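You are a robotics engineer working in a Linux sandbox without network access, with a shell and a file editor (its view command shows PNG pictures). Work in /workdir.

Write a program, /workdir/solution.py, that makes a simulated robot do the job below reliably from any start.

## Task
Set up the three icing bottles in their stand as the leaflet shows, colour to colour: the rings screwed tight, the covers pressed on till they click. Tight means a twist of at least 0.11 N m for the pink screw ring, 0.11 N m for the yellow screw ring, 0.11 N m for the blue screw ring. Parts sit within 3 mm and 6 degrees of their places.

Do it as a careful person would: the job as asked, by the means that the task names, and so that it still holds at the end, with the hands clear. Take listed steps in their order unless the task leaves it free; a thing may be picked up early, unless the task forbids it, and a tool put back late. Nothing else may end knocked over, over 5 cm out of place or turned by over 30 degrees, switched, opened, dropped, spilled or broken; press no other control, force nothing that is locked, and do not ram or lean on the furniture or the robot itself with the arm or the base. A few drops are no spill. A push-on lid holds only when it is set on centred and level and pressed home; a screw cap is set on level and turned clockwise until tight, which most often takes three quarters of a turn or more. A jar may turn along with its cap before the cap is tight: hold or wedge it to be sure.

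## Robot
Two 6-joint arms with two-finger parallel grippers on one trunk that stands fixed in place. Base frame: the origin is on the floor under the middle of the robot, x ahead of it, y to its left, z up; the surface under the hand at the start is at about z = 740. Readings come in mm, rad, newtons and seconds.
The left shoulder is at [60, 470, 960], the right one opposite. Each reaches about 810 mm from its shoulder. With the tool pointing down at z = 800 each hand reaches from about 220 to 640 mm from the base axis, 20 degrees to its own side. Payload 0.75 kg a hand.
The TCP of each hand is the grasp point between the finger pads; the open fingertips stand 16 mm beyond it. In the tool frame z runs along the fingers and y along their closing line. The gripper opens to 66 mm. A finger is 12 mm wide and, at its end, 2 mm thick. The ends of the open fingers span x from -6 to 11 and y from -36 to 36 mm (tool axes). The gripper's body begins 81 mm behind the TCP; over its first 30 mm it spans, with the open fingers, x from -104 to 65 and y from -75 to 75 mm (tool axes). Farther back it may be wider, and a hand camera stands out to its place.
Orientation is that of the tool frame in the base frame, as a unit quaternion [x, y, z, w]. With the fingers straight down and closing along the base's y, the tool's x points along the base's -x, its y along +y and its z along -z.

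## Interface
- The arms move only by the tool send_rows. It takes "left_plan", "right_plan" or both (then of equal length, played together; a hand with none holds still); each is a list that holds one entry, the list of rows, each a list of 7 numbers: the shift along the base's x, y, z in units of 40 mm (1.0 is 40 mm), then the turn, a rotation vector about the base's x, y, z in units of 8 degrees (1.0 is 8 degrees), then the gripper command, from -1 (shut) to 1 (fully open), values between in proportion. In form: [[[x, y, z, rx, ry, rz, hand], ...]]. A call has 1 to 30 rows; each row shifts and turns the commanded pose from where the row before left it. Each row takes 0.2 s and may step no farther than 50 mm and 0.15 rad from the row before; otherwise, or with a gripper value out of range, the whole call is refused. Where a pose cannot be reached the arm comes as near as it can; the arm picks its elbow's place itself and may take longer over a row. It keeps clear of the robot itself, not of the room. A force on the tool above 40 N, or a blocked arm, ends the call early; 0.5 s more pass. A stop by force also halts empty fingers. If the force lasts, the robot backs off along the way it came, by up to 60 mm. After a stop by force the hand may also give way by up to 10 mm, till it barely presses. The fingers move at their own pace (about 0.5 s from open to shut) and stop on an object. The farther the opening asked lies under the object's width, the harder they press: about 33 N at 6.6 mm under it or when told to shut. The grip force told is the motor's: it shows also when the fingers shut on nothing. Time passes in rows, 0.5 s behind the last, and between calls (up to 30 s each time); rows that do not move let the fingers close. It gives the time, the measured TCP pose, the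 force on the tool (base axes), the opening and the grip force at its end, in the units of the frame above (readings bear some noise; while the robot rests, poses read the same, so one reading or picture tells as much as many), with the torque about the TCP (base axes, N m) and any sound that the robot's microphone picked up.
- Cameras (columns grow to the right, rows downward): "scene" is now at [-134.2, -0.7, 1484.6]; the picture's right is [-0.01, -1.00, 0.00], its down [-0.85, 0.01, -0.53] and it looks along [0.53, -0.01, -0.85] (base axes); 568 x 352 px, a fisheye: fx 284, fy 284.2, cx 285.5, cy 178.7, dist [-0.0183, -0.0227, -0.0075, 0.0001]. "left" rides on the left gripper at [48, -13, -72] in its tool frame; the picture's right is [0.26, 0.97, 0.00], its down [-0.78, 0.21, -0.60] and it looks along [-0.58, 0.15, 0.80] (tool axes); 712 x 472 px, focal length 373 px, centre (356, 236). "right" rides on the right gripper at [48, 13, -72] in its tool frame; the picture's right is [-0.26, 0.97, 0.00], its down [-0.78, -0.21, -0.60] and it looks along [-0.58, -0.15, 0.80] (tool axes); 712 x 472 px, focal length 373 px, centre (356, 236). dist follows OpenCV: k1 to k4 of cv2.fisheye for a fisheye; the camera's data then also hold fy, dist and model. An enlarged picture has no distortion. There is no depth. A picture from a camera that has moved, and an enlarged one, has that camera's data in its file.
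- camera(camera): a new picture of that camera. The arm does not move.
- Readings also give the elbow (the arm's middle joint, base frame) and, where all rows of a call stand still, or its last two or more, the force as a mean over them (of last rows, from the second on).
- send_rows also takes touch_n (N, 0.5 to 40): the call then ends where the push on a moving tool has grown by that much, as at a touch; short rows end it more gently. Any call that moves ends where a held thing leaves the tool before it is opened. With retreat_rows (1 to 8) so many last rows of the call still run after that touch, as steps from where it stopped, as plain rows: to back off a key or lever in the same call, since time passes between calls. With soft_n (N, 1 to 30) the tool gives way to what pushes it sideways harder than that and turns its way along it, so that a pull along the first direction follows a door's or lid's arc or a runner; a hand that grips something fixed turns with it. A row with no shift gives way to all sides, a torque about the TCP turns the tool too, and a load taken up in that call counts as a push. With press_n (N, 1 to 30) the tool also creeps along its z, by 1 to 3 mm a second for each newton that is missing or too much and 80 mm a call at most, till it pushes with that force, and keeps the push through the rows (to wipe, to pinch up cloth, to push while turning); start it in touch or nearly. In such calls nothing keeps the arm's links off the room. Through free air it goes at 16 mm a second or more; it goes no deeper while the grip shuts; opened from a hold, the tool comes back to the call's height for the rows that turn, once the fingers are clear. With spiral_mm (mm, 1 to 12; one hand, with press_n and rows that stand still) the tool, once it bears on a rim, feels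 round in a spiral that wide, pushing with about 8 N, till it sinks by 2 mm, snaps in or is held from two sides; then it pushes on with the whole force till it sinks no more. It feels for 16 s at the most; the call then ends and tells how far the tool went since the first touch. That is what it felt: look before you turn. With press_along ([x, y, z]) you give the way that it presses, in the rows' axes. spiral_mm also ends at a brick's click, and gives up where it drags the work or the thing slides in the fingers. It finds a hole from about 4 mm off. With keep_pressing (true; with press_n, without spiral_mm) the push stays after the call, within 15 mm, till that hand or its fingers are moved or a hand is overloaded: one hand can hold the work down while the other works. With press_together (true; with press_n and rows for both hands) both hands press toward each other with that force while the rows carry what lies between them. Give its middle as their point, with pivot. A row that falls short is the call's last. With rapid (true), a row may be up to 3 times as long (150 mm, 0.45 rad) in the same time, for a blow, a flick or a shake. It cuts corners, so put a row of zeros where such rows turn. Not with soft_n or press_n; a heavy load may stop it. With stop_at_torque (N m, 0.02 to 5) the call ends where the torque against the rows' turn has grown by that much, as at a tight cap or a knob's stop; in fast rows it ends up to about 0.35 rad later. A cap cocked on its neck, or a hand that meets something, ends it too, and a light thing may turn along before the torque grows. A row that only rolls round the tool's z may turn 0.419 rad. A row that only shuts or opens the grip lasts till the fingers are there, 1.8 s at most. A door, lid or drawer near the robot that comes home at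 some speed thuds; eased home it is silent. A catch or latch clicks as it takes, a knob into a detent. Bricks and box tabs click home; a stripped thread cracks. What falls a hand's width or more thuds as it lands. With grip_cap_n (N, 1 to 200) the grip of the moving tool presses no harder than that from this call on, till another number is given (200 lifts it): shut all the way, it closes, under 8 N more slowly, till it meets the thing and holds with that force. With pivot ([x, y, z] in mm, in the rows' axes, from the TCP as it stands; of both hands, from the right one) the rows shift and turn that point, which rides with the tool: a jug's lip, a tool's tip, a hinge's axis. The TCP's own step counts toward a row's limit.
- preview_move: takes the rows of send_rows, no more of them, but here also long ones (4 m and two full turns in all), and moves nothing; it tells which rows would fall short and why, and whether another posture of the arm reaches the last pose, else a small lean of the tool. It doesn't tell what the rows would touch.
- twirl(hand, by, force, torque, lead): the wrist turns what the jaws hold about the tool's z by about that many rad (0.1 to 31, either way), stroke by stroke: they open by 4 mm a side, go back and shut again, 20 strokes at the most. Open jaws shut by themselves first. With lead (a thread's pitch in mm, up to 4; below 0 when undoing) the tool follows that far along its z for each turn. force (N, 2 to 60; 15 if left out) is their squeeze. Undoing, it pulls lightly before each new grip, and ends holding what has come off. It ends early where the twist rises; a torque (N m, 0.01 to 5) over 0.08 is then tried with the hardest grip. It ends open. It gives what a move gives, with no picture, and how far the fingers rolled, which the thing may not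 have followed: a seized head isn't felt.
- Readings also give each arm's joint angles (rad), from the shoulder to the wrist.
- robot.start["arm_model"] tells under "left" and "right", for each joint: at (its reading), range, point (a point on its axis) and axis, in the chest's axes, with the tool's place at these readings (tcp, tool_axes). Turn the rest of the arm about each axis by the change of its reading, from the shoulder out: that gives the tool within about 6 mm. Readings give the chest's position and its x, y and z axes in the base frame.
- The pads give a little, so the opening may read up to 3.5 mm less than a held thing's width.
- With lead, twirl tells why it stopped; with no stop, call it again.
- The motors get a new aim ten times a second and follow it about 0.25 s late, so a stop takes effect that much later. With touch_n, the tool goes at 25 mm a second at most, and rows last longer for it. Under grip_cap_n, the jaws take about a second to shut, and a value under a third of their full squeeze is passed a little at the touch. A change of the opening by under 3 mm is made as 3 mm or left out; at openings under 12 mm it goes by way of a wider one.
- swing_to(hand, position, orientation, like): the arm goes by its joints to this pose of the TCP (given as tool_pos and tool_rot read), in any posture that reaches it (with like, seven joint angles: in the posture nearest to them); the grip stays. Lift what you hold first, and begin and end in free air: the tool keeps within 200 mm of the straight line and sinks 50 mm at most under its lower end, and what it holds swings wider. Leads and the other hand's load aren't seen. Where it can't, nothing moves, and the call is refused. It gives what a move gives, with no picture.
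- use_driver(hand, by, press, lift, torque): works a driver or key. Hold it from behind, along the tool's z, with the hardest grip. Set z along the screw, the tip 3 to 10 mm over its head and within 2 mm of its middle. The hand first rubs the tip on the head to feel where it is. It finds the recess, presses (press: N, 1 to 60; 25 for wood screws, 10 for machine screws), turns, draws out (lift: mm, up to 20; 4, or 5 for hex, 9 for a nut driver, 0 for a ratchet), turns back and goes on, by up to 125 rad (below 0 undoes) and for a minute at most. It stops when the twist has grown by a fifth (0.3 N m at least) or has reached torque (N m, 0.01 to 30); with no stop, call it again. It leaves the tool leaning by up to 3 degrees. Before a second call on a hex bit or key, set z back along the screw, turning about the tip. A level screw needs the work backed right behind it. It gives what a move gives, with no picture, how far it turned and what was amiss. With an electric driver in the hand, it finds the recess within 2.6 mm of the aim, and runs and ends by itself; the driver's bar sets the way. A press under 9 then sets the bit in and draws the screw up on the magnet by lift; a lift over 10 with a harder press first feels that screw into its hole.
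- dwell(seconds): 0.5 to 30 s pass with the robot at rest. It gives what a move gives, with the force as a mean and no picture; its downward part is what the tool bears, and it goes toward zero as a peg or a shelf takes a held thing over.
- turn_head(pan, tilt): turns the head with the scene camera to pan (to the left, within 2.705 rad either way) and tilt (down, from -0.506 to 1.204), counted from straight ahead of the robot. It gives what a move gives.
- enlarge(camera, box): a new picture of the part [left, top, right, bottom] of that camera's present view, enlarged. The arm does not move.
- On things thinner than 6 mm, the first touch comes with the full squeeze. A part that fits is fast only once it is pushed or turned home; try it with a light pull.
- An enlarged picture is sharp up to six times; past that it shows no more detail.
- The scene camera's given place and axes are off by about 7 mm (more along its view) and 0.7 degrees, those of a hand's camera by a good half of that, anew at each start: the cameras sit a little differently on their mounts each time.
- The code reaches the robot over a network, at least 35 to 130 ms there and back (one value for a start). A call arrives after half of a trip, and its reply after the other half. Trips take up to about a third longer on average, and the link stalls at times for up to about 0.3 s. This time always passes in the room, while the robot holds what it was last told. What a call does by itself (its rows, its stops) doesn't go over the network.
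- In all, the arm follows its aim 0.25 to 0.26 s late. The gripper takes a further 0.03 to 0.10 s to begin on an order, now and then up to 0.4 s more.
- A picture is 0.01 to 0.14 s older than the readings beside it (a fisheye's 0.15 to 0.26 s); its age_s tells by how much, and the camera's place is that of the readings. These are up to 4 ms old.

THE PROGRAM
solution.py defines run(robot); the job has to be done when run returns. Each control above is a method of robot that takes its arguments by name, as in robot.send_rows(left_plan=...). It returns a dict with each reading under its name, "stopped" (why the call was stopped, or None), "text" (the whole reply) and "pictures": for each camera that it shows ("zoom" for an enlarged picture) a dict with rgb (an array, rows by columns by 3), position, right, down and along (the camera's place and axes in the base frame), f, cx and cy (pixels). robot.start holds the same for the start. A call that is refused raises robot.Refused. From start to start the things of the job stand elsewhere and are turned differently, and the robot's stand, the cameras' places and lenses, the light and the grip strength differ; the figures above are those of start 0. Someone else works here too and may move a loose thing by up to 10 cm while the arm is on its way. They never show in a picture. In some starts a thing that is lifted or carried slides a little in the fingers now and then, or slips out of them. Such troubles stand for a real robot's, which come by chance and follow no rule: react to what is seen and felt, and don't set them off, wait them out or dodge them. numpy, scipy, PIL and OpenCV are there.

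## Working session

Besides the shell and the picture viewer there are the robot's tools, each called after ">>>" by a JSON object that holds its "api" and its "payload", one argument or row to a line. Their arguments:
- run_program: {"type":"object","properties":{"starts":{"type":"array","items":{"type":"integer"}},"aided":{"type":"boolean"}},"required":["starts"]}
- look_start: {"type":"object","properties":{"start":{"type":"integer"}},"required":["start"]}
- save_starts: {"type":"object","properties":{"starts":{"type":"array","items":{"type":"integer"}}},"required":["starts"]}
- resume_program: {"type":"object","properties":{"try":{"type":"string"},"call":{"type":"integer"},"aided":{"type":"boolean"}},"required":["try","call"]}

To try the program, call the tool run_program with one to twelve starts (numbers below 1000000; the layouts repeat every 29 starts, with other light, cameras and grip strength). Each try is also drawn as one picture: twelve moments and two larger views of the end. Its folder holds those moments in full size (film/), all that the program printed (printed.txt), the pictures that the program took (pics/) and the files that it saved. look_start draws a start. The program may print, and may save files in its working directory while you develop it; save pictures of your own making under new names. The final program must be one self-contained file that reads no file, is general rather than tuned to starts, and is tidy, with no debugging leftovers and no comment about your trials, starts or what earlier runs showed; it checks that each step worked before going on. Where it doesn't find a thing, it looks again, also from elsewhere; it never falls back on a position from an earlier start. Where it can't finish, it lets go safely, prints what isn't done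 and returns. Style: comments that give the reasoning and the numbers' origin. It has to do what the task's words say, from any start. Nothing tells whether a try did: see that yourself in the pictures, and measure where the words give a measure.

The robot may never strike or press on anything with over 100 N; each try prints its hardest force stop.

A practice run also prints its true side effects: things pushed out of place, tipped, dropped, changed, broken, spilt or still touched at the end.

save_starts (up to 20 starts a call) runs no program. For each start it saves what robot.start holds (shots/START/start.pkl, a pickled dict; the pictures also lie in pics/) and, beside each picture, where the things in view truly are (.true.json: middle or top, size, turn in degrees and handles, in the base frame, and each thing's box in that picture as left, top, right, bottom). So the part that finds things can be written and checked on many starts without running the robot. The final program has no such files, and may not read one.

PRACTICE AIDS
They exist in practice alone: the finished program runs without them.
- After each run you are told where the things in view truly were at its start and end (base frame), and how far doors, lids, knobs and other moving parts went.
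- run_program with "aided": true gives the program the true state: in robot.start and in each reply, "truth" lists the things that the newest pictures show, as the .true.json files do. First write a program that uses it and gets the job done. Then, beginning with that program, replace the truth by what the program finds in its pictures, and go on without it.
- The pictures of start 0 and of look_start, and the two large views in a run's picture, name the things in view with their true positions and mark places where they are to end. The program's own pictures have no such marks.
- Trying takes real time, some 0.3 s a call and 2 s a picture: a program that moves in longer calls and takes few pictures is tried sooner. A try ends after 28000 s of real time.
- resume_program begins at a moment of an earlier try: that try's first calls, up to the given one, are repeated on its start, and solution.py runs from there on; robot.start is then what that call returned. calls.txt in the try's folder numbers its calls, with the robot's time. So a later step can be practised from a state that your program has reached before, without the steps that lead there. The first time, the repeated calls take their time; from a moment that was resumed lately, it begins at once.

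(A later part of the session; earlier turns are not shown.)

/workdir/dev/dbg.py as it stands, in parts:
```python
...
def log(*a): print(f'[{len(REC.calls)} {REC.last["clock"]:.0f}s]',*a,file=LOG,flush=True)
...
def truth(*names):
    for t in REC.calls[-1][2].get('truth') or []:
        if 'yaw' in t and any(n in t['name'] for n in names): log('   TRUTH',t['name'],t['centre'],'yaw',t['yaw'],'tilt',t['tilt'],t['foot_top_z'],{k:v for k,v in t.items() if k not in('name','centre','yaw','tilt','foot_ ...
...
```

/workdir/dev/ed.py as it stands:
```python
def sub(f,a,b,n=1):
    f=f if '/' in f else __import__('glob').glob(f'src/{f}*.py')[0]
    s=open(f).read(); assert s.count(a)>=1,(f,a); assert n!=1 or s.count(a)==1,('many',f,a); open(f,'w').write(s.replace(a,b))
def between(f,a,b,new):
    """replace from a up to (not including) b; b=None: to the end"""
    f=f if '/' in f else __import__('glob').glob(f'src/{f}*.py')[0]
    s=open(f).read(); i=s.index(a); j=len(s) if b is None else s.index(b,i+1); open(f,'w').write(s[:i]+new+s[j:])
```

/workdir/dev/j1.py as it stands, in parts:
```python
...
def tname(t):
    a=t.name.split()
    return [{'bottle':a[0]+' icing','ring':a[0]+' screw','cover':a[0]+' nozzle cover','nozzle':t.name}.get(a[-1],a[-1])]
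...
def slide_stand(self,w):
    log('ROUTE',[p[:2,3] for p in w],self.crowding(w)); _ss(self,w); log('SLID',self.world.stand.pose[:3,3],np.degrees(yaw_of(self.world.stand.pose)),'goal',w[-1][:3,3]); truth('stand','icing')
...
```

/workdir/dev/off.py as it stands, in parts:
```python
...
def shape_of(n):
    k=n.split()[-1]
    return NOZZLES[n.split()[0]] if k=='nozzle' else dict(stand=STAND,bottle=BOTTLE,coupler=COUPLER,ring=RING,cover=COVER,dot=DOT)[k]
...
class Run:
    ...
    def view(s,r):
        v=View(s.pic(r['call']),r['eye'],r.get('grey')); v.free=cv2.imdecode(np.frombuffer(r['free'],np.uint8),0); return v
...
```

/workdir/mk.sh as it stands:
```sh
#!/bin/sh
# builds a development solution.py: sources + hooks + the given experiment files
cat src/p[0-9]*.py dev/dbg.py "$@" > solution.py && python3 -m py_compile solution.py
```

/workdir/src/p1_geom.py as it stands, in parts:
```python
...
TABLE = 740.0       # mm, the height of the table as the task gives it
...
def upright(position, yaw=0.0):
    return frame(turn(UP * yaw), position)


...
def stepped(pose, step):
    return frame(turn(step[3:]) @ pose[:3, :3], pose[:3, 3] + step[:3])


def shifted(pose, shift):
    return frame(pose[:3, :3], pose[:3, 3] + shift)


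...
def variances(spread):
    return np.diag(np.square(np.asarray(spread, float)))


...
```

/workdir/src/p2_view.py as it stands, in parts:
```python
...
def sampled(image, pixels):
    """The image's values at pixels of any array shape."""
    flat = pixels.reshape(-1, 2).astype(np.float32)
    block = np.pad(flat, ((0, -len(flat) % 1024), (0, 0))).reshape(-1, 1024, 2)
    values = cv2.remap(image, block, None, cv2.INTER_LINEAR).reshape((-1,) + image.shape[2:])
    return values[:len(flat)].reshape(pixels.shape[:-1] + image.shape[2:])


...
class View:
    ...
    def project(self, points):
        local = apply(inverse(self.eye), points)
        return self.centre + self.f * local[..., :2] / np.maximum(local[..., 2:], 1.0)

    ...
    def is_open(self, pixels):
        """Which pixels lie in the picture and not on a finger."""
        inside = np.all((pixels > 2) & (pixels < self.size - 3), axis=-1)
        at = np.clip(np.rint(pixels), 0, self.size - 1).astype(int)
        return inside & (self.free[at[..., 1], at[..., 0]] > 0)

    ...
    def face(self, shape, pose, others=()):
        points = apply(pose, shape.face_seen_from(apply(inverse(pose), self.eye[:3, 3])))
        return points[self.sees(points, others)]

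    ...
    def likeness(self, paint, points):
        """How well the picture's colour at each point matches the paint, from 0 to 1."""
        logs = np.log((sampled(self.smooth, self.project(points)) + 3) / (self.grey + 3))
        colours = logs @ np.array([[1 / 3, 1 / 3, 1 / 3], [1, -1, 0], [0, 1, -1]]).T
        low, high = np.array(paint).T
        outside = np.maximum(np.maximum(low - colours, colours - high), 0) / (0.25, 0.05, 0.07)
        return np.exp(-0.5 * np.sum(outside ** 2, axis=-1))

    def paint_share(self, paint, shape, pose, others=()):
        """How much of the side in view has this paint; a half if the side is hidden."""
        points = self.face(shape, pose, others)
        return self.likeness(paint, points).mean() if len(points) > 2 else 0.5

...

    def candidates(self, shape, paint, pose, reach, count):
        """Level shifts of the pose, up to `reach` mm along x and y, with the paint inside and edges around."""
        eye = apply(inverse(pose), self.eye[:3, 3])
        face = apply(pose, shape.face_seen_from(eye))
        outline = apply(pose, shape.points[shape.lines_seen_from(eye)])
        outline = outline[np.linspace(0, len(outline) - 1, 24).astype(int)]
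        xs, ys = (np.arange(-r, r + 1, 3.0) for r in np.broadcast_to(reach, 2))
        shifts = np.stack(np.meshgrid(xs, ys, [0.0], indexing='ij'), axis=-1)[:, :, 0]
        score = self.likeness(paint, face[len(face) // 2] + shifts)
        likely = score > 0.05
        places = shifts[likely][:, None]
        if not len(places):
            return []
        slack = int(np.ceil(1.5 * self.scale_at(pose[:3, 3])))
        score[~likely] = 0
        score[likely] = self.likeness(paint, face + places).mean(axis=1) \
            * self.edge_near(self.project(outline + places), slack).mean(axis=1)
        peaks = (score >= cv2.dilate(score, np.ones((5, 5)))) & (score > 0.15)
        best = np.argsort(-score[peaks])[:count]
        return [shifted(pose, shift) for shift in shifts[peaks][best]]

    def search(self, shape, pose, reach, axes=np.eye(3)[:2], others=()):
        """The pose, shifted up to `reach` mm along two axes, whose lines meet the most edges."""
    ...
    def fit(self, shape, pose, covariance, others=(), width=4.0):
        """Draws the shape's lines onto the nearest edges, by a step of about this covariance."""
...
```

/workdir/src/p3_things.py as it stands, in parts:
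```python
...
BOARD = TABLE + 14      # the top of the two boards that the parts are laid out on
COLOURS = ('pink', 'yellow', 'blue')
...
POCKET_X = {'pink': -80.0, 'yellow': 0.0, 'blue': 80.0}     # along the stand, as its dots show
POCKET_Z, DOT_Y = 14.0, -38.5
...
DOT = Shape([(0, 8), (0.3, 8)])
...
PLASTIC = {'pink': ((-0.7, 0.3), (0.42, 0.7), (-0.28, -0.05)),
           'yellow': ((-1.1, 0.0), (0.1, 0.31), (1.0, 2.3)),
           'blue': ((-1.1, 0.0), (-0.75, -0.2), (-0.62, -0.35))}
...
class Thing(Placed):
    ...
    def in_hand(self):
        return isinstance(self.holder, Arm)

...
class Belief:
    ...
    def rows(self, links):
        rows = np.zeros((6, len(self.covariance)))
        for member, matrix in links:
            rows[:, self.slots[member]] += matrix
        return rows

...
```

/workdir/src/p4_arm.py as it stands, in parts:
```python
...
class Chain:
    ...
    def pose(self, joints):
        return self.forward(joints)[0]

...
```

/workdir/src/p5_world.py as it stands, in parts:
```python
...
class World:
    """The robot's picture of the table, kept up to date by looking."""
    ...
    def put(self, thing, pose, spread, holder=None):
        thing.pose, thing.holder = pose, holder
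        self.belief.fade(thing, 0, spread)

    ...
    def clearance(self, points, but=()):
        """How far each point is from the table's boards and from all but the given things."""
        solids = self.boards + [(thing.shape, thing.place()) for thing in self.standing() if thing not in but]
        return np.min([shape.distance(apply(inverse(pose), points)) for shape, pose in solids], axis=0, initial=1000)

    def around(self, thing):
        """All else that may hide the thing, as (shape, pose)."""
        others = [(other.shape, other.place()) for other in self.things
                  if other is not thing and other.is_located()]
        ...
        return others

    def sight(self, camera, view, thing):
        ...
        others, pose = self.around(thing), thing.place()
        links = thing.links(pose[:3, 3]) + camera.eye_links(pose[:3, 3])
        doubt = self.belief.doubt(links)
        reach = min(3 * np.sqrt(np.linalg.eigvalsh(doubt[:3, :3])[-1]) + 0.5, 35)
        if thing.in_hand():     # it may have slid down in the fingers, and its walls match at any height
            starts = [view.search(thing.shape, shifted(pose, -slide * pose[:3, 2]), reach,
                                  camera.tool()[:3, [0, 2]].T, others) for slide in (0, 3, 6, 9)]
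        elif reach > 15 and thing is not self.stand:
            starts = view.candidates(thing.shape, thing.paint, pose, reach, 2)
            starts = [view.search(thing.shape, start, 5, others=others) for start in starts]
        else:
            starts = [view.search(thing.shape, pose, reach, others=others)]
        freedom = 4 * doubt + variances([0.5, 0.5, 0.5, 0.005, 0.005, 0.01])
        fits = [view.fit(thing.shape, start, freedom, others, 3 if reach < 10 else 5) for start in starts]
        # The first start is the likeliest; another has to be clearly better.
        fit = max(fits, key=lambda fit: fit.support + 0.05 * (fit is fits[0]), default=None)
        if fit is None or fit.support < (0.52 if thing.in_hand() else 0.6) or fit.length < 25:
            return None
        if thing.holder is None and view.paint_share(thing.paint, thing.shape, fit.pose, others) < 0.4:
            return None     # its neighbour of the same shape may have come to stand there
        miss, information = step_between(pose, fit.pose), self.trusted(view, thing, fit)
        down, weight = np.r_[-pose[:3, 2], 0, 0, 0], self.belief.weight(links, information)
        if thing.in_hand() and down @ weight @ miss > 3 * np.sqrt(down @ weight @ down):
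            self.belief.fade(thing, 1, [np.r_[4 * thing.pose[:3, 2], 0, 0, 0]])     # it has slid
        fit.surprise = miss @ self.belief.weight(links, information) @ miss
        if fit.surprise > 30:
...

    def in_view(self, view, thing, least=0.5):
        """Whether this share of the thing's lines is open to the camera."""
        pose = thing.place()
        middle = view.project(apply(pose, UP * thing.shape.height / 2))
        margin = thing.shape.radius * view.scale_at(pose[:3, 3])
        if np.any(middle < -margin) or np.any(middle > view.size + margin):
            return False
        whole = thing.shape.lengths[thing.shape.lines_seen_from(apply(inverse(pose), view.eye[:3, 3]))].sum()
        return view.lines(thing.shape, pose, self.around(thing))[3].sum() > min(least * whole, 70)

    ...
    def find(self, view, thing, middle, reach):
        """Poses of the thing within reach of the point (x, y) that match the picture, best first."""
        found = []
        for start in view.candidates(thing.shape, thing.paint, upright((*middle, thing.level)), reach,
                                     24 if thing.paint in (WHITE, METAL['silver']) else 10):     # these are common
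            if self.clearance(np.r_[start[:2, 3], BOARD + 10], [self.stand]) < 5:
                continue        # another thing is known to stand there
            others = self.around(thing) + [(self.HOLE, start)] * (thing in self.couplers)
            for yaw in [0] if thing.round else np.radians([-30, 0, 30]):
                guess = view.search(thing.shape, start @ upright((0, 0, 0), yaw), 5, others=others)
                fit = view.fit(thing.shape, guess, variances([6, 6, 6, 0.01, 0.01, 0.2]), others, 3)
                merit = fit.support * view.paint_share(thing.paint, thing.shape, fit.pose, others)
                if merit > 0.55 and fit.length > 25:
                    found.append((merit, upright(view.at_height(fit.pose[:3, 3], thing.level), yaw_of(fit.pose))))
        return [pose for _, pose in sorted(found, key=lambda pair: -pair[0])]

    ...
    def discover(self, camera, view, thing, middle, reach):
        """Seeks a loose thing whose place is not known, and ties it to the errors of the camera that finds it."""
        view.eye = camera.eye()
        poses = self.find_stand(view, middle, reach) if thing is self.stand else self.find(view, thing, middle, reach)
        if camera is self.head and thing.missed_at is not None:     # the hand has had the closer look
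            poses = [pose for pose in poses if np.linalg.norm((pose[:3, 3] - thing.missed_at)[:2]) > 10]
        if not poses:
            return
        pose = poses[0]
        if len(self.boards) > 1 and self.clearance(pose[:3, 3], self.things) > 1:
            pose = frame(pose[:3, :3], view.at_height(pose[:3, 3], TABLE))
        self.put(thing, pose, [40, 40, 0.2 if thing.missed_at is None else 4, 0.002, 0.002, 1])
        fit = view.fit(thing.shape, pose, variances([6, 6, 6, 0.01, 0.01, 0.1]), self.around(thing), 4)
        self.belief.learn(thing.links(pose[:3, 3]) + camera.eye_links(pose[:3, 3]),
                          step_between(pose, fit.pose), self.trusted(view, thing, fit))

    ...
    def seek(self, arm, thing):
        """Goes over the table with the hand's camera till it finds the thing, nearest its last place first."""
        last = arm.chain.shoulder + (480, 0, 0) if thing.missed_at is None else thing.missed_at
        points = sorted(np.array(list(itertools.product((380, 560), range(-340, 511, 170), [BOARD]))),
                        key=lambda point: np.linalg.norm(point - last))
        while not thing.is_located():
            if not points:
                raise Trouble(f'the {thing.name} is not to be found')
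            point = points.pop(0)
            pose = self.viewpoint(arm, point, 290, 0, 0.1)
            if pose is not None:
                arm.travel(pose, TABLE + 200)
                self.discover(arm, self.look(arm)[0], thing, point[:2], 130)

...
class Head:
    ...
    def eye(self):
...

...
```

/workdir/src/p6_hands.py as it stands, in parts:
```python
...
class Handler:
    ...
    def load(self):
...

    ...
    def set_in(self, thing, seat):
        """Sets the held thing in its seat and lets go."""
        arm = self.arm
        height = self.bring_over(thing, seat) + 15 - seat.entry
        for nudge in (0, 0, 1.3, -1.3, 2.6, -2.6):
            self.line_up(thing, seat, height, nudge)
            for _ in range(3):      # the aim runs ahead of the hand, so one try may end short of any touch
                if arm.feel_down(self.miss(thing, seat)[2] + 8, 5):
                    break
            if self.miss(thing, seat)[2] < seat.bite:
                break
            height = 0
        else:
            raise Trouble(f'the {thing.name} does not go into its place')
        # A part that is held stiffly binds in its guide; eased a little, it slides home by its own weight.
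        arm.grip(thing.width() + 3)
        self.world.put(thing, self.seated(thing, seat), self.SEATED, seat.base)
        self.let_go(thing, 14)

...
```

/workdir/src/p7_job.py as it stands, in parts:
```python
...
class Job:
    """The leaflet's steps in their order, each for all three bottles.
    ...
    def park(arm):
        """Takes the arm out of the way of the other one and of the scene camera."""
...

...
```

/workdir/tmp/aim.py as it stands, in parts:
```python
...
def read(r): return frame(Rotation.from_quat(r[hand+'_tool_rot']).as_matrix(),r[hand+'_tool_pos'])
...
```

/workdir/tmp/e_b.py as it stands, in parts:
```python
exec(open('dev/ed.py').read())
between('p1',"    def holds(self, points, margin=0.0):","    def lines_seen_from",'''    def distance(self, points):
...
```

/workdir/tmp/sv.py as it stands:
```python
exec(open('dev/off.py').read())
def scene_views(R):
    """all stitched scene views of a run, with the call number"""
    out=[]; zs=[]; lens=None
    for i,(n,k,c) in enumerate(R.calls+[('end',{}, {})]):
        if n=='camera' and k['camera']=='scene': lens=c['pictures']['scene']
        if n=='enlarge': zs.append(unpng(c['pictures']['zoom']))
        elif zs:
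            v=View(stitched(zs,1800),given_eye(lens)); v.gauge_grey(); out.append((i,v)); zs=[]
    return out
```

View /workdir/tmp/m.png

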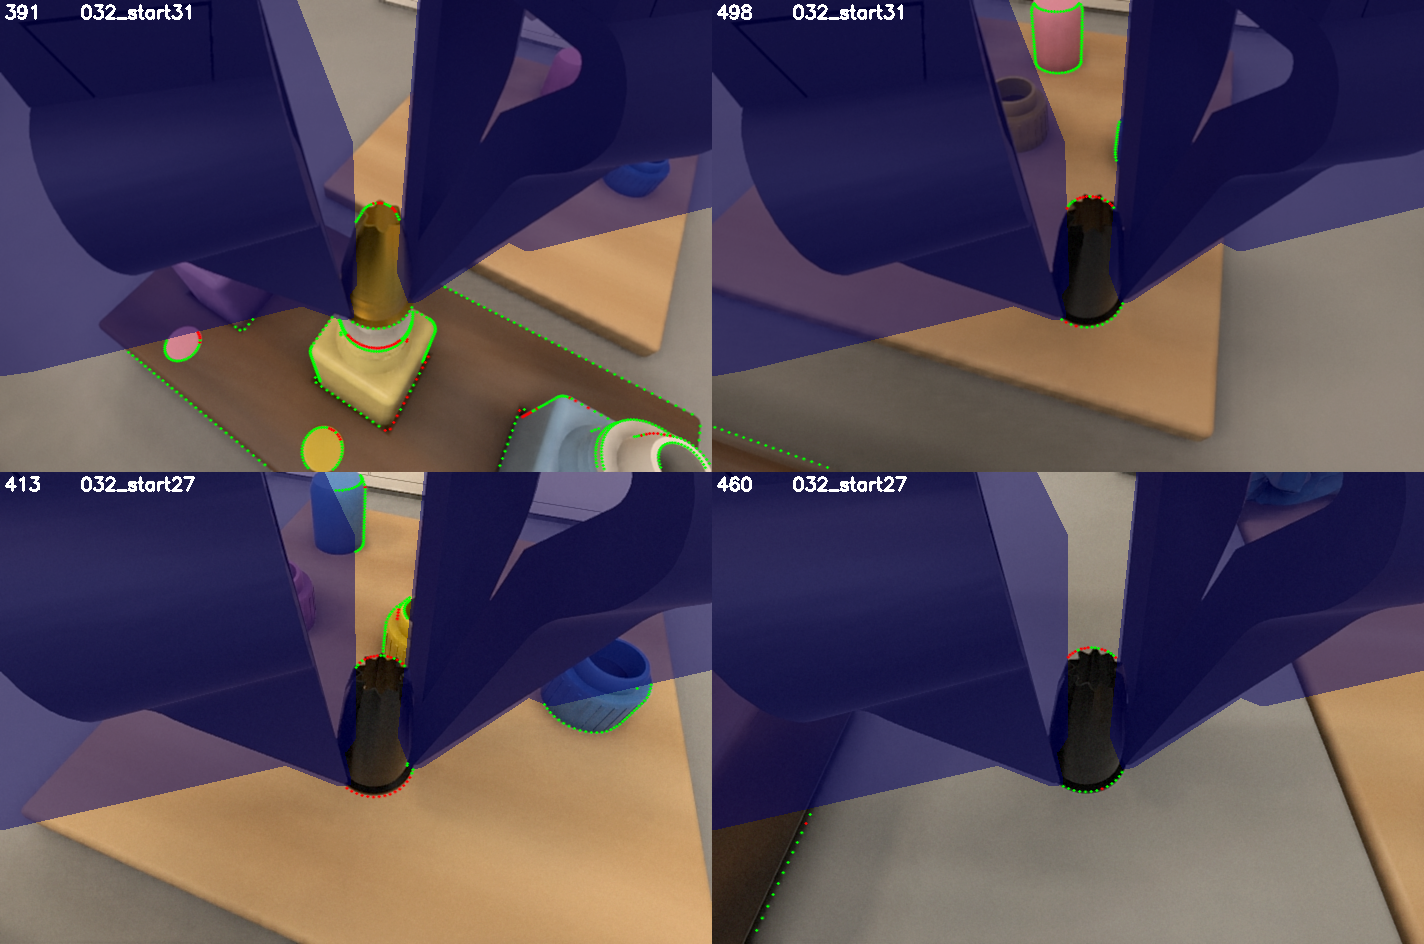

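```bash
cd /workdir && cat > tmp/b2.py <<'E'
exec(open('tmp/sv.py').read())
class Fake:
    def __init__(s,R): s.start=R.start; s.lens=[c for n,k,c in R.calls if n=='camera' and k['camera']=='scene'][0]
    def turn_head(s,**k): pass
    def camera(s,**k): return s.lens
ims=[]
for d in sorted(glob.glob('runs/03[12]*')):
    R=Run(d); v=scene_views(R)[0][1]; w=World(Fake(R)); v.eye=w.head.eye()
    t=[t for t in R.start['truth'] if t['name']=='bottle stand'][0]; P=upright((*t['centre'][:2],TABLE),np.radians(t['yaw'])); o=[]
    for c in COLOURS:
        p=P@upright((POCKET_X[c],DOT_Y,40)); cs=v.candidates(DOT,PLASTIC[c],p,30,3)
        if not cs: o.append(c+' NOCAND'); continue
        f=v.fit(DOT,v.search(DOT,cs[0],5),variances([6,6,6,.01,.01,.2]),(),3)
        logs=np.log((sampled(v.smooth,v.project(f.pose[:3,3][None]))+3)/(v.grey+3))@np.array([[1/3]*3,[1,-1,0],[0,1,-1]]).T
        allc=v.candidates(DOT,PLASTIC[c],upright((505,100,780)),(255,540),100); rank=[i for i,a in enumerate(allc) if np.linalg.norm(a[:3,3]-cs[0][:3,3])<5]
        o.append('%s %.2f %.2f %s r%s'%(c[0],f.support,v.paint_share(PLASTIC[c],DOT,f.pose),logs[0],rank))
    print(d[14:],*o)
E
python3 tmp/b2.py; grep -n "sight stand\|TROUBLE\|SURVEY" runs/032_start30/log.txt | head -8 | cut -c1-150
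```

```text
11 p 1.00 1.00 [ 0.15  0.5  -0.2 ] r[0] y 1.00 1.00 [-0.12  0.17  1.33] r[1] b 1.00 1.00 [-0.25 -0.5  -0.49] r[4]
12 p 1.00 1.00 [ 0.14  0.51 -0.2 ] r[0] y 1.00 1.00 [-0.15  0.18  1.38] r[0] b 1.00 1.00 [-0.26 -0.52 -0.5 ] r[0]
13 p 1.00 1.00 [ 0.13  0.51 -0.2 ] r[1] y 1.00 1.00 [-0.11  0.18  1.31] r[7] b 1.00 1.00 [-0.27 -0.51 -0.49] r[9]
14 p 1.00 1.00 [ 0.15  0.49 -0.2 ] r[0] y 1.00 1.00 [-0.13  0.17  1.34] r[4] b 1.00 1.00 [-0.26 -0.5  -0.49] r[8]
15 p 1.00 1.00 [ 0.13  0.5  -0.2 ] r[0] y 1.00 1.00 [-0.14  0.17  1.35] r[0] b 1.00 1.00 [-0.24 -0.52 -0.47] r[0]
16 p 1.00 1.00 [ 0.16  0.53 -0.21] r[1] y 1.00 1.00 [-0.13  0.19  1.38] r[0] b 1.00 1.00 [-0.26 -0.54 -0.51] r[0]
17 p 1.00 1.00 [ 0.14  0.49 -0.19] r[0] y 1.00 1.00 [-0.14  0.17  1.36] r[7] b 1.00 1.00 [-0.26 -0.49 -0.48] r[6]
18 p 1.00 1.00 [ 0.15  0.5  -0.2 ] r[0] y 1.00 1.00 [-0.13  0.17  1.34] r[6] b 1.00 1.00 [-0.25 -0.53 -0.48] r[8]
19 p 1.00 1.00 [ 0.13  0.5  -0.2 ] r[0] y 1.00 1.00 [-0.14  0.18  1.37] r[0] b 1.00 1.00 [-0.24 -0.5  -0.5 ] r[4]
20 p 1.00 1.00 [ 0.11  0.47 -0.19] r[0] y 1.00 1.00 [-0.16  0.15  1.33] r[6] b 1.00 1.00 [-0.26 -0.51 -0.46] r[9]
21 p 1.00 1.00 [ 0.15  0.51 -0.2 ] r[0] y 1.00 1.00 [-0.1   0.17  1.35] r[1] b 1.00 1.00 [-0.26 -0.52 -0.5 ] r[0]
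22 p 1.00 1.00 [ 0.13  0.49 -0.2 ] r[0] y 1.00 1.00 [-0.15  0.16  1.34] r[8] b 1.00 1.00 [-0.25 -0.51 -0.48] r[8]
23 p 1.00 1.00 [ 0.17  0.51 -0.2 ] r[0] y 1.00 1.00 [-0.13  0.18  1.4 ] r[2] b 1.00 1.00 [-0.27 -0.53 -0.51] r[4]
24 p 1.00 1.00 [ 0.12  0.5  -0.2 ] r[0] y 1.00 1.00 [-0.16  0.17  1.38] r[3] b 1.00 1.00 [-0.26 -0.5  -0.49] r[8]
25 p 1.00 1.00 [ 0.12  0.51 -0.2 ] r[0] y 1.00 1.00 [-0.15  0.16  1.37] r[0] b 1.00 1.00 [-0.27 -0.54 -0.5 ] r[9]
26 p 1.00 1.00 [ 0.14  0.48 -0.18] r[0] y 1.00 1.00 [-0.14  0.17  1.32] r[8] b 1.00 1.00 [-0.25 -0.5  -0.47] r[8]
27 p 1.00 1.00 [ 0.14  0.47 -0.18] r[0] y 1.00 1.00 [-0.16  0.16  1.37] r[4] b 1.00 1.00 [-0.26 -0.5  -0.48] r[6]
28 p 1.00 1.00 [ 0.16  0.51 -0.2 ] r[0] y 1.00 1.00 [-0.12  0.18  1.35] r[8] b 1.00 1.00 [-0.27 -0.52 -0.49] r[6]
29 p 1.00 1.00 [ 0.16  0.51 -0.2 ] r[0] y 1.00 1.00 [-0.13  0.18  1.39] r[2] b 1.00 1.00 [-0.24 -0.5  -0.49] r[4]
30 p 1.00 1.00 [ 0.16  0.49 -0.2 ] r[1] y 1.00 1.00 [-0.11  0.17  1.3 ] r[10] b 1.00 1.00 [-0.27 -0.51 -0.48] r[8]
31 p 1.00 1.00 [ 0.15  0.52 -0.21] r[0] y 1.00 1.00 [-0.12  0.17  1.36] r[0] b 1.00 1.00 [-0.24 -0.51 -0.49] r[0]
32 p 1.00 1.00 [ 0.15  0.48 -0.18] r[0] y 1.00 1.00 [-0.14  0.17  1.37] r[0] b 1.00 1.00 [-0.26 -0.5  -0.48] r[7]
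33 p 1.00 1.00 [ 0.14  0.47 -0.19] r[2] y 1.00 1.00 [-0.15  0.16  1.36] r[8] b 1.00 1.00 [-0.27 -0.5  -0.48] r[8]
34 p 1.00 1.00 [ 0.14  0.47 -0.2 ] r[1] y 1.00 1.00 [-0.14  0.16  1.35] r[7] b 1.00 1.00 [-0.25 -0.51 -0.47] r[10]
9:[26 27s] SURVEY True missing ['stand'] [(array([ 544., -164.]), 0), (array([575., 428.]), 7)]
109:[54 92s] TROUBLE ('the stand is not to be found',)
121:[80 125s] SURVEY True missing [] [(array([ 544., -164.]), 0), (array([575., 429.]), 7)]
126:[82 138s]    sight stand  sup 0.83 len 80 chi 1.4 miss [ 0.11 -0.67 -2.  ] [ 0.08 -0.76 -0.31] -> [515.74 113.82 739.98]
146:[88 151s]    sight stand  sup 0.61 len 77 chi 11.9 miss [-0.43  2.71 -0.3 ] [ 0.   -0.05 -0.2 ] -> [516.11 113.02 739.93]
150:[90 154s]    sight stand  sup 0.90 len 1167 chi 3.1 miss [-0.41 -0.66 -0.69] [-0.28  0.41  0.18] -> [515.51 113.88 739.9 ]
155:[92 159s]    sight stand  sup 0.81 len 1112 chi 0.4 miss [-0.16 -0.35  0.33] [-0.11  0.07  0.08] -> [515.36 114.03 739.91]
179:[97 173s]    sight stand  sup 0.88 len 1388 chi 0.9 miss [-0.32 -0.78  0.74] [-0.01  0.02  0.19] -> [517.09 116.15 739.94]
```

```bash
cd /workdir && awk '/^\[459 .*TROUBLE/,/^\[498 .*TROUBLE/' runs/032_start31/log.txt | cut -c1-170 | grep -v "look right\|TRUTH b\|TRUTH n" | grep -i "black\|TROUBLE\|SURVEY\|move\|grip" | head -30; python3 - <<'E'
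import pickle
s,c=pickle.load(open('/workdir/runs/032_start31/calls.pkl','rb'))
for i in (458,462,465,470,475,480,490):
    for t in c[i][2].get('truth') or []:
        if t['name']=='black nozzle': print(i,t['centre'])
E
grep -A60 "STEP yellow cover" runs/032_start34/log.txt | grep -v "look right\|sight" | cut -c1-170 | tail -22;
```

```text
[459 727s] TROUBLE ('the black nozzle is not where it was',)
[461 734s]  move r 22 at [ 319.2 -499.6  980.4] err [-0.8  0.4  0.4] dq [ 0 -5  3  1 -1 -2] sag [ 0  2 -1  1 -1 -1]  op 38.4 
[471 734s] SURVEY True missing [] [(array([ 549., -177.]), 89), (array([593., 411.]), 87)]
[472 742s]  move r 18 at [ 428.5 -249.2  834.9] err [-0.   1.5  0.5] dq [ 3  0 -2 -1  1  6] sag [-1  1  0  1 -1 -2]  op 38.4 
[473 742s]    sight black nozzle  sup 0.91 len 134 chi 0.3 miss [ 1.    0.32 -1.81] [ 0.   -0.09 -0.61] -> [ 450.75 -237.71  752.19]
[473 742s] TROUBLE ('the right hand finds no way to take the black nozzle',)
[475 749s]  move r 20 at [ 321.9 -502.7  979.4] err [ 1.9 -2.7 -0.6] dq [ -9   9  -6  -1  -1 -16] sag [ 1 -1  2  1 -1  1]  op 38.4 
[485 749s]    sight black nozzle  sup 0.96 len 136 chi 0.6 miss [ 0.68 -0.81 -0.49] [-0.05 -0.21 -0.91] -> [ 450.21 -237.95  753.2 ]
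[485 749s] SURVEY False missing [] [(array([ 549., -177.]), 89), (array([593., 411.]), 87)]
[486 757s]  move r 19 at [ 428.8 -250.   835. ] err [0.1 0.7 0.8] dq [ 3 -1 -1 -3  1  2] sag [ 1 -1  2  1 -1  0]  op 38.4 
[487 757s]    sight black nozzle  sup 0.90 len 134 chi 0.5 miss [ 0.79  0.32 -1.44] [-0.01 -0.17 -0.98] -> [ 450.43 -237.87  753.04]
[488 762s]  move r 12 at [ 452.5 -236.   790.3] err [-0.5  0.3 -0.3] dq [ 1 -1  2  1 -2  4] sag [ 0 -1  1  1  0  0]  op 38.4 
[494 768s]    sight black nozzle  sup 0.92 len 136 chi 0.6 miss [-0.11 -0.19  0.44] [ 0.03 -0.06  5.62] -> [ 450.35 -238.    753.24]
[495 770s]  grip 0 -> 17.3 33.0 F [-3.4, -1.7, 1.5] at [ 451.6  -237.77  772.64]  
[496 772s]  move r 5 at [ 451.3 -237.7  783.2] err [-0.3  0.1 -1.5] dq [ 0  3  1  2 -3 -4] sag [ 0 -1  1  1  1  0]  op 17.3 
[497 774s]  move r 4 at [ 450.1 -238.2  806.7] err [-1.2 -0.5 -1.5] dq [ 0  1  5  0 -3  0] sag [ 0 -1  0  1  2  0]  op 17.3 
[498 774s] TROUBLE ('the black nozzle is not in the hand',)
458 [450.0, -234.0, 771.0]
462 [450.0, -234.0, 771.0]
465 [450.0, -234.0, 771.0]
470 [450.0, -234.0, 771.0]
475 [450.0, -234.0, 771.0]
480 [450.0, -234.0, 771.0]
490 [450.0, -234.0, 771.0]
[758 1286s]  move r 4 at [ 621.8 -242.5  825.1] err [1.  0.6 3. ] dq [ 0 -4 -2  0 -1  0] sag [ 0  3 -1  0  2  0]  op 29.1 
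[760 1291s]  move r 21 at [ 330.5 -168.1  935.2] err [-1.6 -0.7  0.3] dq [ 1 -6  7  2 -2 -1] sag [ 0  4 -2  0  3  0]  op 29.1 
[762 1295s]  move r 8 at [ 332.5 -168.5  899.7] err [ 0.3 -0.8 -2.2] dq [-1  4  3 -2 -5 -2] sag [ 0  3 -3  0  4  0]  op 29.1 
[768 1302s]  home [ 0.3 -0.9 15.8] -> [-0.   0.4  0.8] 6 calls
[769 1302s] LINED yellow cover (np.float64(37.107205094767664), 0) miss [-0.08  0.38  9.4 ] at [ 332.59 -166.86  855.22] seat [ 332.67 -167.24  845.81] tilt 16 lean 0.2
[769 1302s]    TRUTH yellow screw ring [336.0, -168.0, 838.0] yaw 105.0 tilt 0 [825.0, 850.0] 
[769 1302s]    TRUTH yellow nozzle cover [336.0, -167.0, 873.0] yaw 117.0 tilt 0 [854.0, 891.0] 
[770 1305s]  feel 17.4 5 True moved [-0.2 -0.7 -6. ] F [-0.9, -0.8, -0.7] 
[772 1309s]  move r 9 at [ 333.4 -167.3  902.2] err [0.9 0.3 0.2] dq [-1  3 -6  0  5  4] sag [ 0  2 -2  0  2  0]  op 28.8 
[778 1316s]  home [ 0.8  0.2 18.2] -> [-0.3 -0.3  0.9] 6 calls
[779 1316s] LINED yellow cover (0, 0) miss [-0.34 -0.42  9.42] at [ 332.49 -167.64  855.21] seat [ 332.83 -167.22  845.79] tilt 16 lean 0.7
[779 1316s]    TRUTH yellow screw ring [336.0, -168.0, 838.0] yaw 106.0 tilt 0 [825.0, 850.0] 
[779 1316s]    TRUTH yellow nozzle cover [336.0, -168.0, 872.0] yaw 117.0 tilt 1 [854.0, 891.0] 
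[780 1319s]  feel 17.4 5 True moved [ 1.1  1.6 -6.1] F [1.4, -0.8, 1.3] 
[782 1323s]  move r 9 at [ 333.7 -167.   902. ] err [ 0.1 -0.2  0. ] dq [ 0  0 -1 -2  1  0] sag [ 0  1 -1  0  2  0]  op 28.8 
[788 1330s]  home [ 0.1 -0.2 18. ] -> [0.7 0.1 0.9] 6 calls
[789 1330s] LINED yellow cover (0, 1.3) miss [1.61 0.53 9.34] at [ 334.33 -166.73  855.17] seat [ 332.72 -167.26  845.82] tilt 16 lean 1.8
[789 1330s]    TRUTH yellow screw ring [336.0, -168.0, 838.0] yaw 106.0 tilt 0 [825.0, 850.0] 
[789 1330s]    TRUTH yellow nozzle cover [338.0, -167.0, 873.0] yaw 118.0 tilt 4 [854.0, 892.0] 
[790 1332s]  feel 17.3 5 True moved [-0.4 -0.1 -5.4] F [-0.3, 0.0, 0.6] 
[792 1336s]  move r 9 at [ 329.8 -167.5  902.6] err [-1.4  1.3  0.5] dq [ 2 -1 -1  7  2 -8] sag [ 0  1 -1  0  1  1]  op 28.8 
[798 1344s]  home [-1.5  1.3 18.5] -> [-0.2  0.3  0.6] 6 calls
```

```bash
cd /workdir && cat > tmp/s3.py <<'E'
import glob,sys,re,collections,numpy as np
np.set_printoptions(precision=1,suppress=True,linewidth=170)
num=lambda s:np.array([float(x) for x in s.replace(',',' ').split()])
kind=sys.argv[1]; rows=[]
for r in sys.argv[2:]:
  for d in sorted(glob.glob('runs/'+r+'*')):
    L=open(d+'/log.txt').read().split('\n')
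    for i,l in enumerate(L):
        m=re.search(r'LINED (.*?) \(.*miss \[(.*?)\].*tilt (\d+) lean (\S+)',l)
        if not m or not m[1].endswith(kind): continue
        mv=np.zeros(3); ok=None
        for t in L[i+1:i+14]:
            q=re.search(r'feel .* moved \[(.*?)\]',t)
            if q: mv+=num(q[1])
            elif ' grip' in t: ok=True; break
            elif ' move' in t or 'TROUBLE' in t: ok=False; break
        rows.append((d[5:],m[1][:4],num(m[2]),mv,ok,int(m[3]),float(m[4])))
ok=[r for r in rows if r[4]]; print(len(ok),'ok; end z',np.percentile([r[2][2]+r[3][2] for r in ok],[0,10,50,90,100]),'xy',np.mean([r[2][:2] for r in ok],0),np.std([r[2][:2] for r in ok],0),'drift',np.mean([r[3][:2] for r in ok],0),np.std([r[3][:2] for r in ok],0),'lean',np.percentile([r[6] for r in ok],[50,90,100]))
for r in rows:
    if not r[4]: print(r[0],r[1],r[2][:2],'moved',r[3][:2],'end z %.1f'%(r[2][2]+r[3][2]),'tilt',r[5],'lean',r[6])
E
python3 tmp/s3.py cover 030 031 032; for k in ring nozzle coupler bottle; do echo $k; python3 tmp/s3.py $k 030 031 032; done
```

```text
84 ok; end z [-1.4 -0.9 -0.4  0.2  3. ] xy [-0.1 -0.1] [0.4 0.3] drift [0.6 0.7] [0.4 0.5] lean [0.2 0.5 1.4]
030_start5 pink [0.1 0.3] moved [-0.1 -1.2] end z 3.8 tilt 24 lean 0.3
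030_start9 blue [0.3 0.5] moved [0.1 1.7] end z 4.5 tilt 32 lean 0.1
031_start15 blue [0.5 0.4] moved [ 0.3 -0.1] end z 4.0 tilt 32 lean 0.2
031_start17 blue [-0.1 -0.7] moved [0.8 1.7] end z 4.7 tilt 35 lean 0.2
031_start17 blue [0.2 0.5] moved [ 1.2 -0.7] end z 4.9 tilt 36 lean 0.2
031_start17 blue [1.6 0.3] moved [-2.1 -1.4] end z 3.2 tilt 36 lean 0.3
031_start22 yell [ 0.4 -0.1] moved [0.7 1.4] end z 3.2 tilt 16 lean 0.3
032_start24 blue [0.3 0.2] moved [0.5 1.5] end z 4.8 tilt 31 lean 0.2
032_start29 blue [0.1 0.1] moved [ 0.9 -0.1] end z 3.9 tilt 32 lean 0.2
032_start30 pink [ 0.6 -0.2] moved [0.3 1.4] end z 4.5 tilt 23 lean 0.5
032_start32 blue [0.2 0.6] moved [-1.6 -1.4] end z 3.4 tilt 32 lean 0.5
032_start34 yell [-0.1  0.4] moved [-0.2 -0.7] end z 3.4 tilt 16 lean 0.2
032_start34 yell [-0.3 -0.4] moved [1.1 1.6] end z 3.3 tilt 16 lean 0.7
032_start34 yell [1.6 0.5] moved [-0.4 -0.1] end z 3.9 tilt 16 lean 1.8
032_start34 yell [-1.4 -0.9] moved [0.3 1. ] end z 5.3 tilt 18 lean 1.0
032_start34 yell [1.8 1.6] moved [0.  0.3] end z 4.8 tilt 19 lean 0.6
032_start34 yell [-1.7 -1.6] moved [0.7 0.3] end z 5.0 tilt 20 lean 0.3
ring
84 ok; end z [-1.6 -0.7 -0.3  0.1  2.7] xy [-0.  -0.1] [0.4 0.3] drift [0.2 0.1] [0.5 0.5] lean [0.2 0.4 0.5]
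nozzle
87 ok; end z [-4.4 -2.6 -1.3 -0.4  0.3] xy [-0.1 -0.1] [0.3 0.3] drift [0.3 0.3] [0.6 0.7] lean [0.3 0.5 0.8]
coupler
93 ok; end z [-1.7 -1.2 -0.6  0.   5.4] xy [0.1 0.1] [0.4 0.4] drift [ 0.  -0.1] [0.5 0.7] lean [0.2 0.4 0.6]
031_start22 coup [-0.2  0.6] moved [ 2.  -2.5] end z 9.1 tilt 1 lean 1.2
bottle
96 ok; end z [-0.   0.2 22.2 23.4 27.8] xy [-0.1  0.1] [0.4 0.5] drift [-0. -0.] [0.7 0.6] lean [0.2 0.4 0.9]
```

```bash
cd /workdir && cat > tmp/s4.py <<'E'
import glob,sys,pickle,numpy as np
from scipy.spatial.transform import Rotation as Ro
np.set_printoptions(precision=1,suppress=True,linewidth=170)
for r in sys.argv[1:]:
  for d in sorted(glob.glob('runs/'+r+'*')):
    s,c=pickle.load(open(d+'/calls.pkl','rb')); V={v['call']:v for v in pickle.load(open(d+'/views.pkl','rb'))}
    out=[]; cur=None
    for n in sorted(V):
        v=V[n]
        if not v['held']: cur=None; continue
        name=v['held'][0]; k=name.split()[-1]
        E=v['eye']; bel=[p for a,p in v['things'] if a==name]
        T=[t for t in c[n-1][2].get('truth') or [] if 'foot_top_z' in t and (k in t['name'] and not(k=='nozzle' and ('cover' in t['name'] or 'board' in t['name'])) and 'board' not in t['name'] and 'stand' not in t['name'])]
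        if not T: continue
        t=min(T,key=lambda t:np.linalg.norm(np.array(t['centre'])-E[:3,3]))
        loc=(np.array(t['centre'])-E[:3,3])@E[:3,:3]
        if np.linalg.norm(loc)>135: continue
        if cur is None or cur[0]!=name: cur=[name,loc,n]; continue
        dz=(E[:3,:3]@(loc-cur[1]))[2]
        if abs(dz)>2.4: out.append('%s@%d %.1f'%(name,n,dz))
        cur[1]=loc
    print(d[5:],out,end='; ')
E
python3 tmp/s4.py 029 030 031 032
```

```text
029_start0 ['coupler@196 -2.9']; 029_start3 []; 029_start4 ['yellow bottle@66 -2.9', 'pink bottle@153 -6.0', 'coupler@241 -2.9']; 029_start7 []; 030_start1 ['blue bottle@131 -3.4']; 030_start10 ['blue bottle@150 -16.1']; 030_start2 ['pink bottle@147 -2.6']; 030_start5 ['blue bottle@131 -5.7', 'pink bottle@161 -4.7']; 030_start6 []; 030_start7 ['yellow bottle@67 -5.1', 'pink bottle@160 -6.3']; 030_start8 []; 030_start9 []; 031_start11 []; 031_start12 []; 031_start13 []; 031_start14 []; 031_start15 []; 031_start16 []; 031_start17 []; 031_start18 []; 031_start19 ['coupler@238 2.8', 'coupler@267 2.9']; 031_start20 []; 031_start21 []; 031_start22 []; 032_start23 []; 032_start24 []; 032_start25 []; 032_start26 []; 032_start27 []; 032_start28 ['coupler@256 -2.6', 'blue cover@801 -2.4']; 032_start29 []; 032_start30 []; 032_start31 ['blue bottle@142 -3.1', 'coupler@266 -3.1']; 032_start32 []; 032_start33 []; 032_start34 []; 
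```

```bash
cd /workdir && python3 - <<'E'
exec(open('dev/ed.py').read())
# candidates: all peaks, only inside the picture
sub('p2',"def candidates(self, shape, paint, pose, reach, count):","def candidates(self, shape, paint, pose, reach):")
sub('p2','''"""Level shifts of the pose, up to `reach` mm along x and y, with the paint inside and edges around."""''','''"""Level shifts of the pose, up to `reach` mm along x and y, with the paint inside and edges around.

        The best come first.
        """''')
sub('p2',"""        score = self.likeness(paint, face[len(face) // 2] + shifts)
""","""        middles = face[len(face) // 2] + shifts
        score = self.likeness(paint, middles) * self.is_open(self.project(middles))
""")
sub('p2',"""        best = np.argsort(-score[peaks])[:count]
        return [shifted(pose, shift) for shift in shifts[peaks][best]]""","""        return [shifted(pose, shift) for shift in shifts[peaks][np.argsort(-score[peaks])]]""")
sub('p5',"""            starts = view.candidates(thing.shape, thing.paint, pose, reach, 2)
            starts = [view.search(thing.shape, start, 5, others=others) for start in starts]""","""            starts = [view.search(thing.shape, start, 5, others=others)
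                      for start in view.candidates(thing.shape, thing.paint, pose, reach)[:2]]""")
between('p5',"        found = []\n        for start in view.candidates","            others = self.around(thing) + [(self.HOLE",'''        starts = [start for start in view.candidates(thing.shape, thing.paint, upright((*middle, thing.level)), reach)
                  if self.clearance(np.r_[start[:2, 3], BOARD + 10], [self.stand]) > 5]     # no other thing's place
        found = []
        for start in starts[:30 if thing.round else 8]:
''')
sub('p5',"point[:2], 130)","point[:2], 200)")
sub('p5',"""        self.put(thing, pose, [40, 40, 0.2 if thing.missed_at is None else 4, 0.002, 0.002, 1])
""","""        astray = thing in self.couplers and thing.missed_at is not None     # it may have left its hole
        self.put(thing, pose, [40, 40, 4 if astray else 0.2, 0.002, 0.002, 1])
""")
sub('p5',"""                if fits.get(thing) or thing is unjudged or (spread and thing not in wanted) \\
                        or not self.in_view(view, thing, 0.3):
                    continue
""","""                if fits.get(thing) or thing is unjudged or (spread and thing not in wanted) \\
                        or not (thing.in_hand() or self.in_view(view, thing)):
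                    continue
""")
sub('p5',"def in_view(self, view, thing, least=0.5):\n        \"\"\"Whether this share of the thing's lines is open to the camera.\"\"\"","def in_view(self, view, thing):\n        \"\"\"Whether a fair share of the thing's lines is open to the camera.\"\"\"")
sub('p5',"min(least * whole, 70)","min(0.3 * whole, 70)")
sub('p6',"(0, 0, 1.3, -1.3, 2.6, -2.6)","(0, 0, 1, -1, 0, 2, -2)")
E
cat > tmp/n1.py <<'E'
# held nozzles: support and length over all recorded looks
exec(open('dev/off.py').read())
S={}
for d in sorted(glob.glob('runs/03[12]*')):
    R=Run(d)
    for rec in R.views:
        if not rec['held']: continue
        a=rec['held'][0]
        if not(a.endswith('nozzle') or a=='coupler'): continue
        k=min((i for i,(b,p) in enumerate(rec['things']) if b==a),key=lambda i:np.linalg.norm(rec['things'][i][1][:3,3]-rec['eye'][:3,3]))
        v=R.view(rec); p=rec['things'][k][1]; others=[(shape_of(b),q) for j,(b,q) in enumerate(rec['things']) if j!=k]
        f=v.fit(shape_of(a),p,variances([1.5]*3+[.05]*3),others,3); S.setdefault(a,[]).append((f.support,f.length))
for a,s in S.items(): print(a,len(s),np.percentile(s,[0,2,10,50],axis=0).T)
E
python3 tmp/n1.py
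```

```text
coupler 237 [[ 0.68  0.72  0.77  0.84]
 [74.83 76.26 82.51 99.6 ]]
silver nozzle 79 [[ 0.69  0.72  0.8   0.89]
 [57.99 59.   68.78 84.62]]
gold nozzle 81 [[ 0.78  0.82  0.83  0.87]
 [39.87 41.79 44.98 63.79]]
black nozzle 80 [[ 0.75  0.77  0.83  0.87]
 [31.28 32.19 40.77 59.13]]
```

```bash
cd /workdir && python3 - <<'E'
exec(open('dev/ed.py').read())
sub('p5',"""        if fit is None or fit.support < (0.52 if thing.in_hand() else 0.6) or fit.length < 25:
""","""        support, length = (0.52, 15) if thing.in_hand() else (0.6, 25)      # the fingers hide much of what they hold
        if fit is None or fit.support < support or fit.length < length:
""")
E
cat > dev/t1.py <<'E'
# blind scene camera for some things; stand moved behind the program's back
_disc=World.discover
def discover(self,camera,view,thing,*a):
    if camera is self.head and thing.name in('stand','silver nozzle','coupler','pink bottle','blue cover','yellow ring','black nozzle') and not(thing is self.stand and STRAY[0]): return
    _disc(self,camera,view,thing,*a)
    if camera is not self.head: log('SEEK',thing.name,a,None if thing.pose is None else thing.pose[:3,3]); truth(*tname(thing))
World.discover=discover
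STRAY=[0]
_n2=Job.next_step
def next_step(self):
    name,hand=self.steps[0][:2]; mv={'coupler on the pink bottle':(30,-75,15),'yellow ring screwed tight':(-35,-35,-10),'pink cover clicked on':(12,10,3),'gold nozzle on the yellow bottle':(0,25,0)}.get(name)
    if mv:
        st=self.world.stand; old=st.pose; hand.slide_stand([stepped(old,np.r_[mv[0],mv[1],0,0,0,np.radians(mv[2])])]); st.pose=old; STRAY[0]=1; self.park(hand.arm); log('MOVED',mv)
    _n2(self)
Job.next_step=next_step
E
./mk.sh dev/j1.py dev/t1.py
```

```text
(no output)
```

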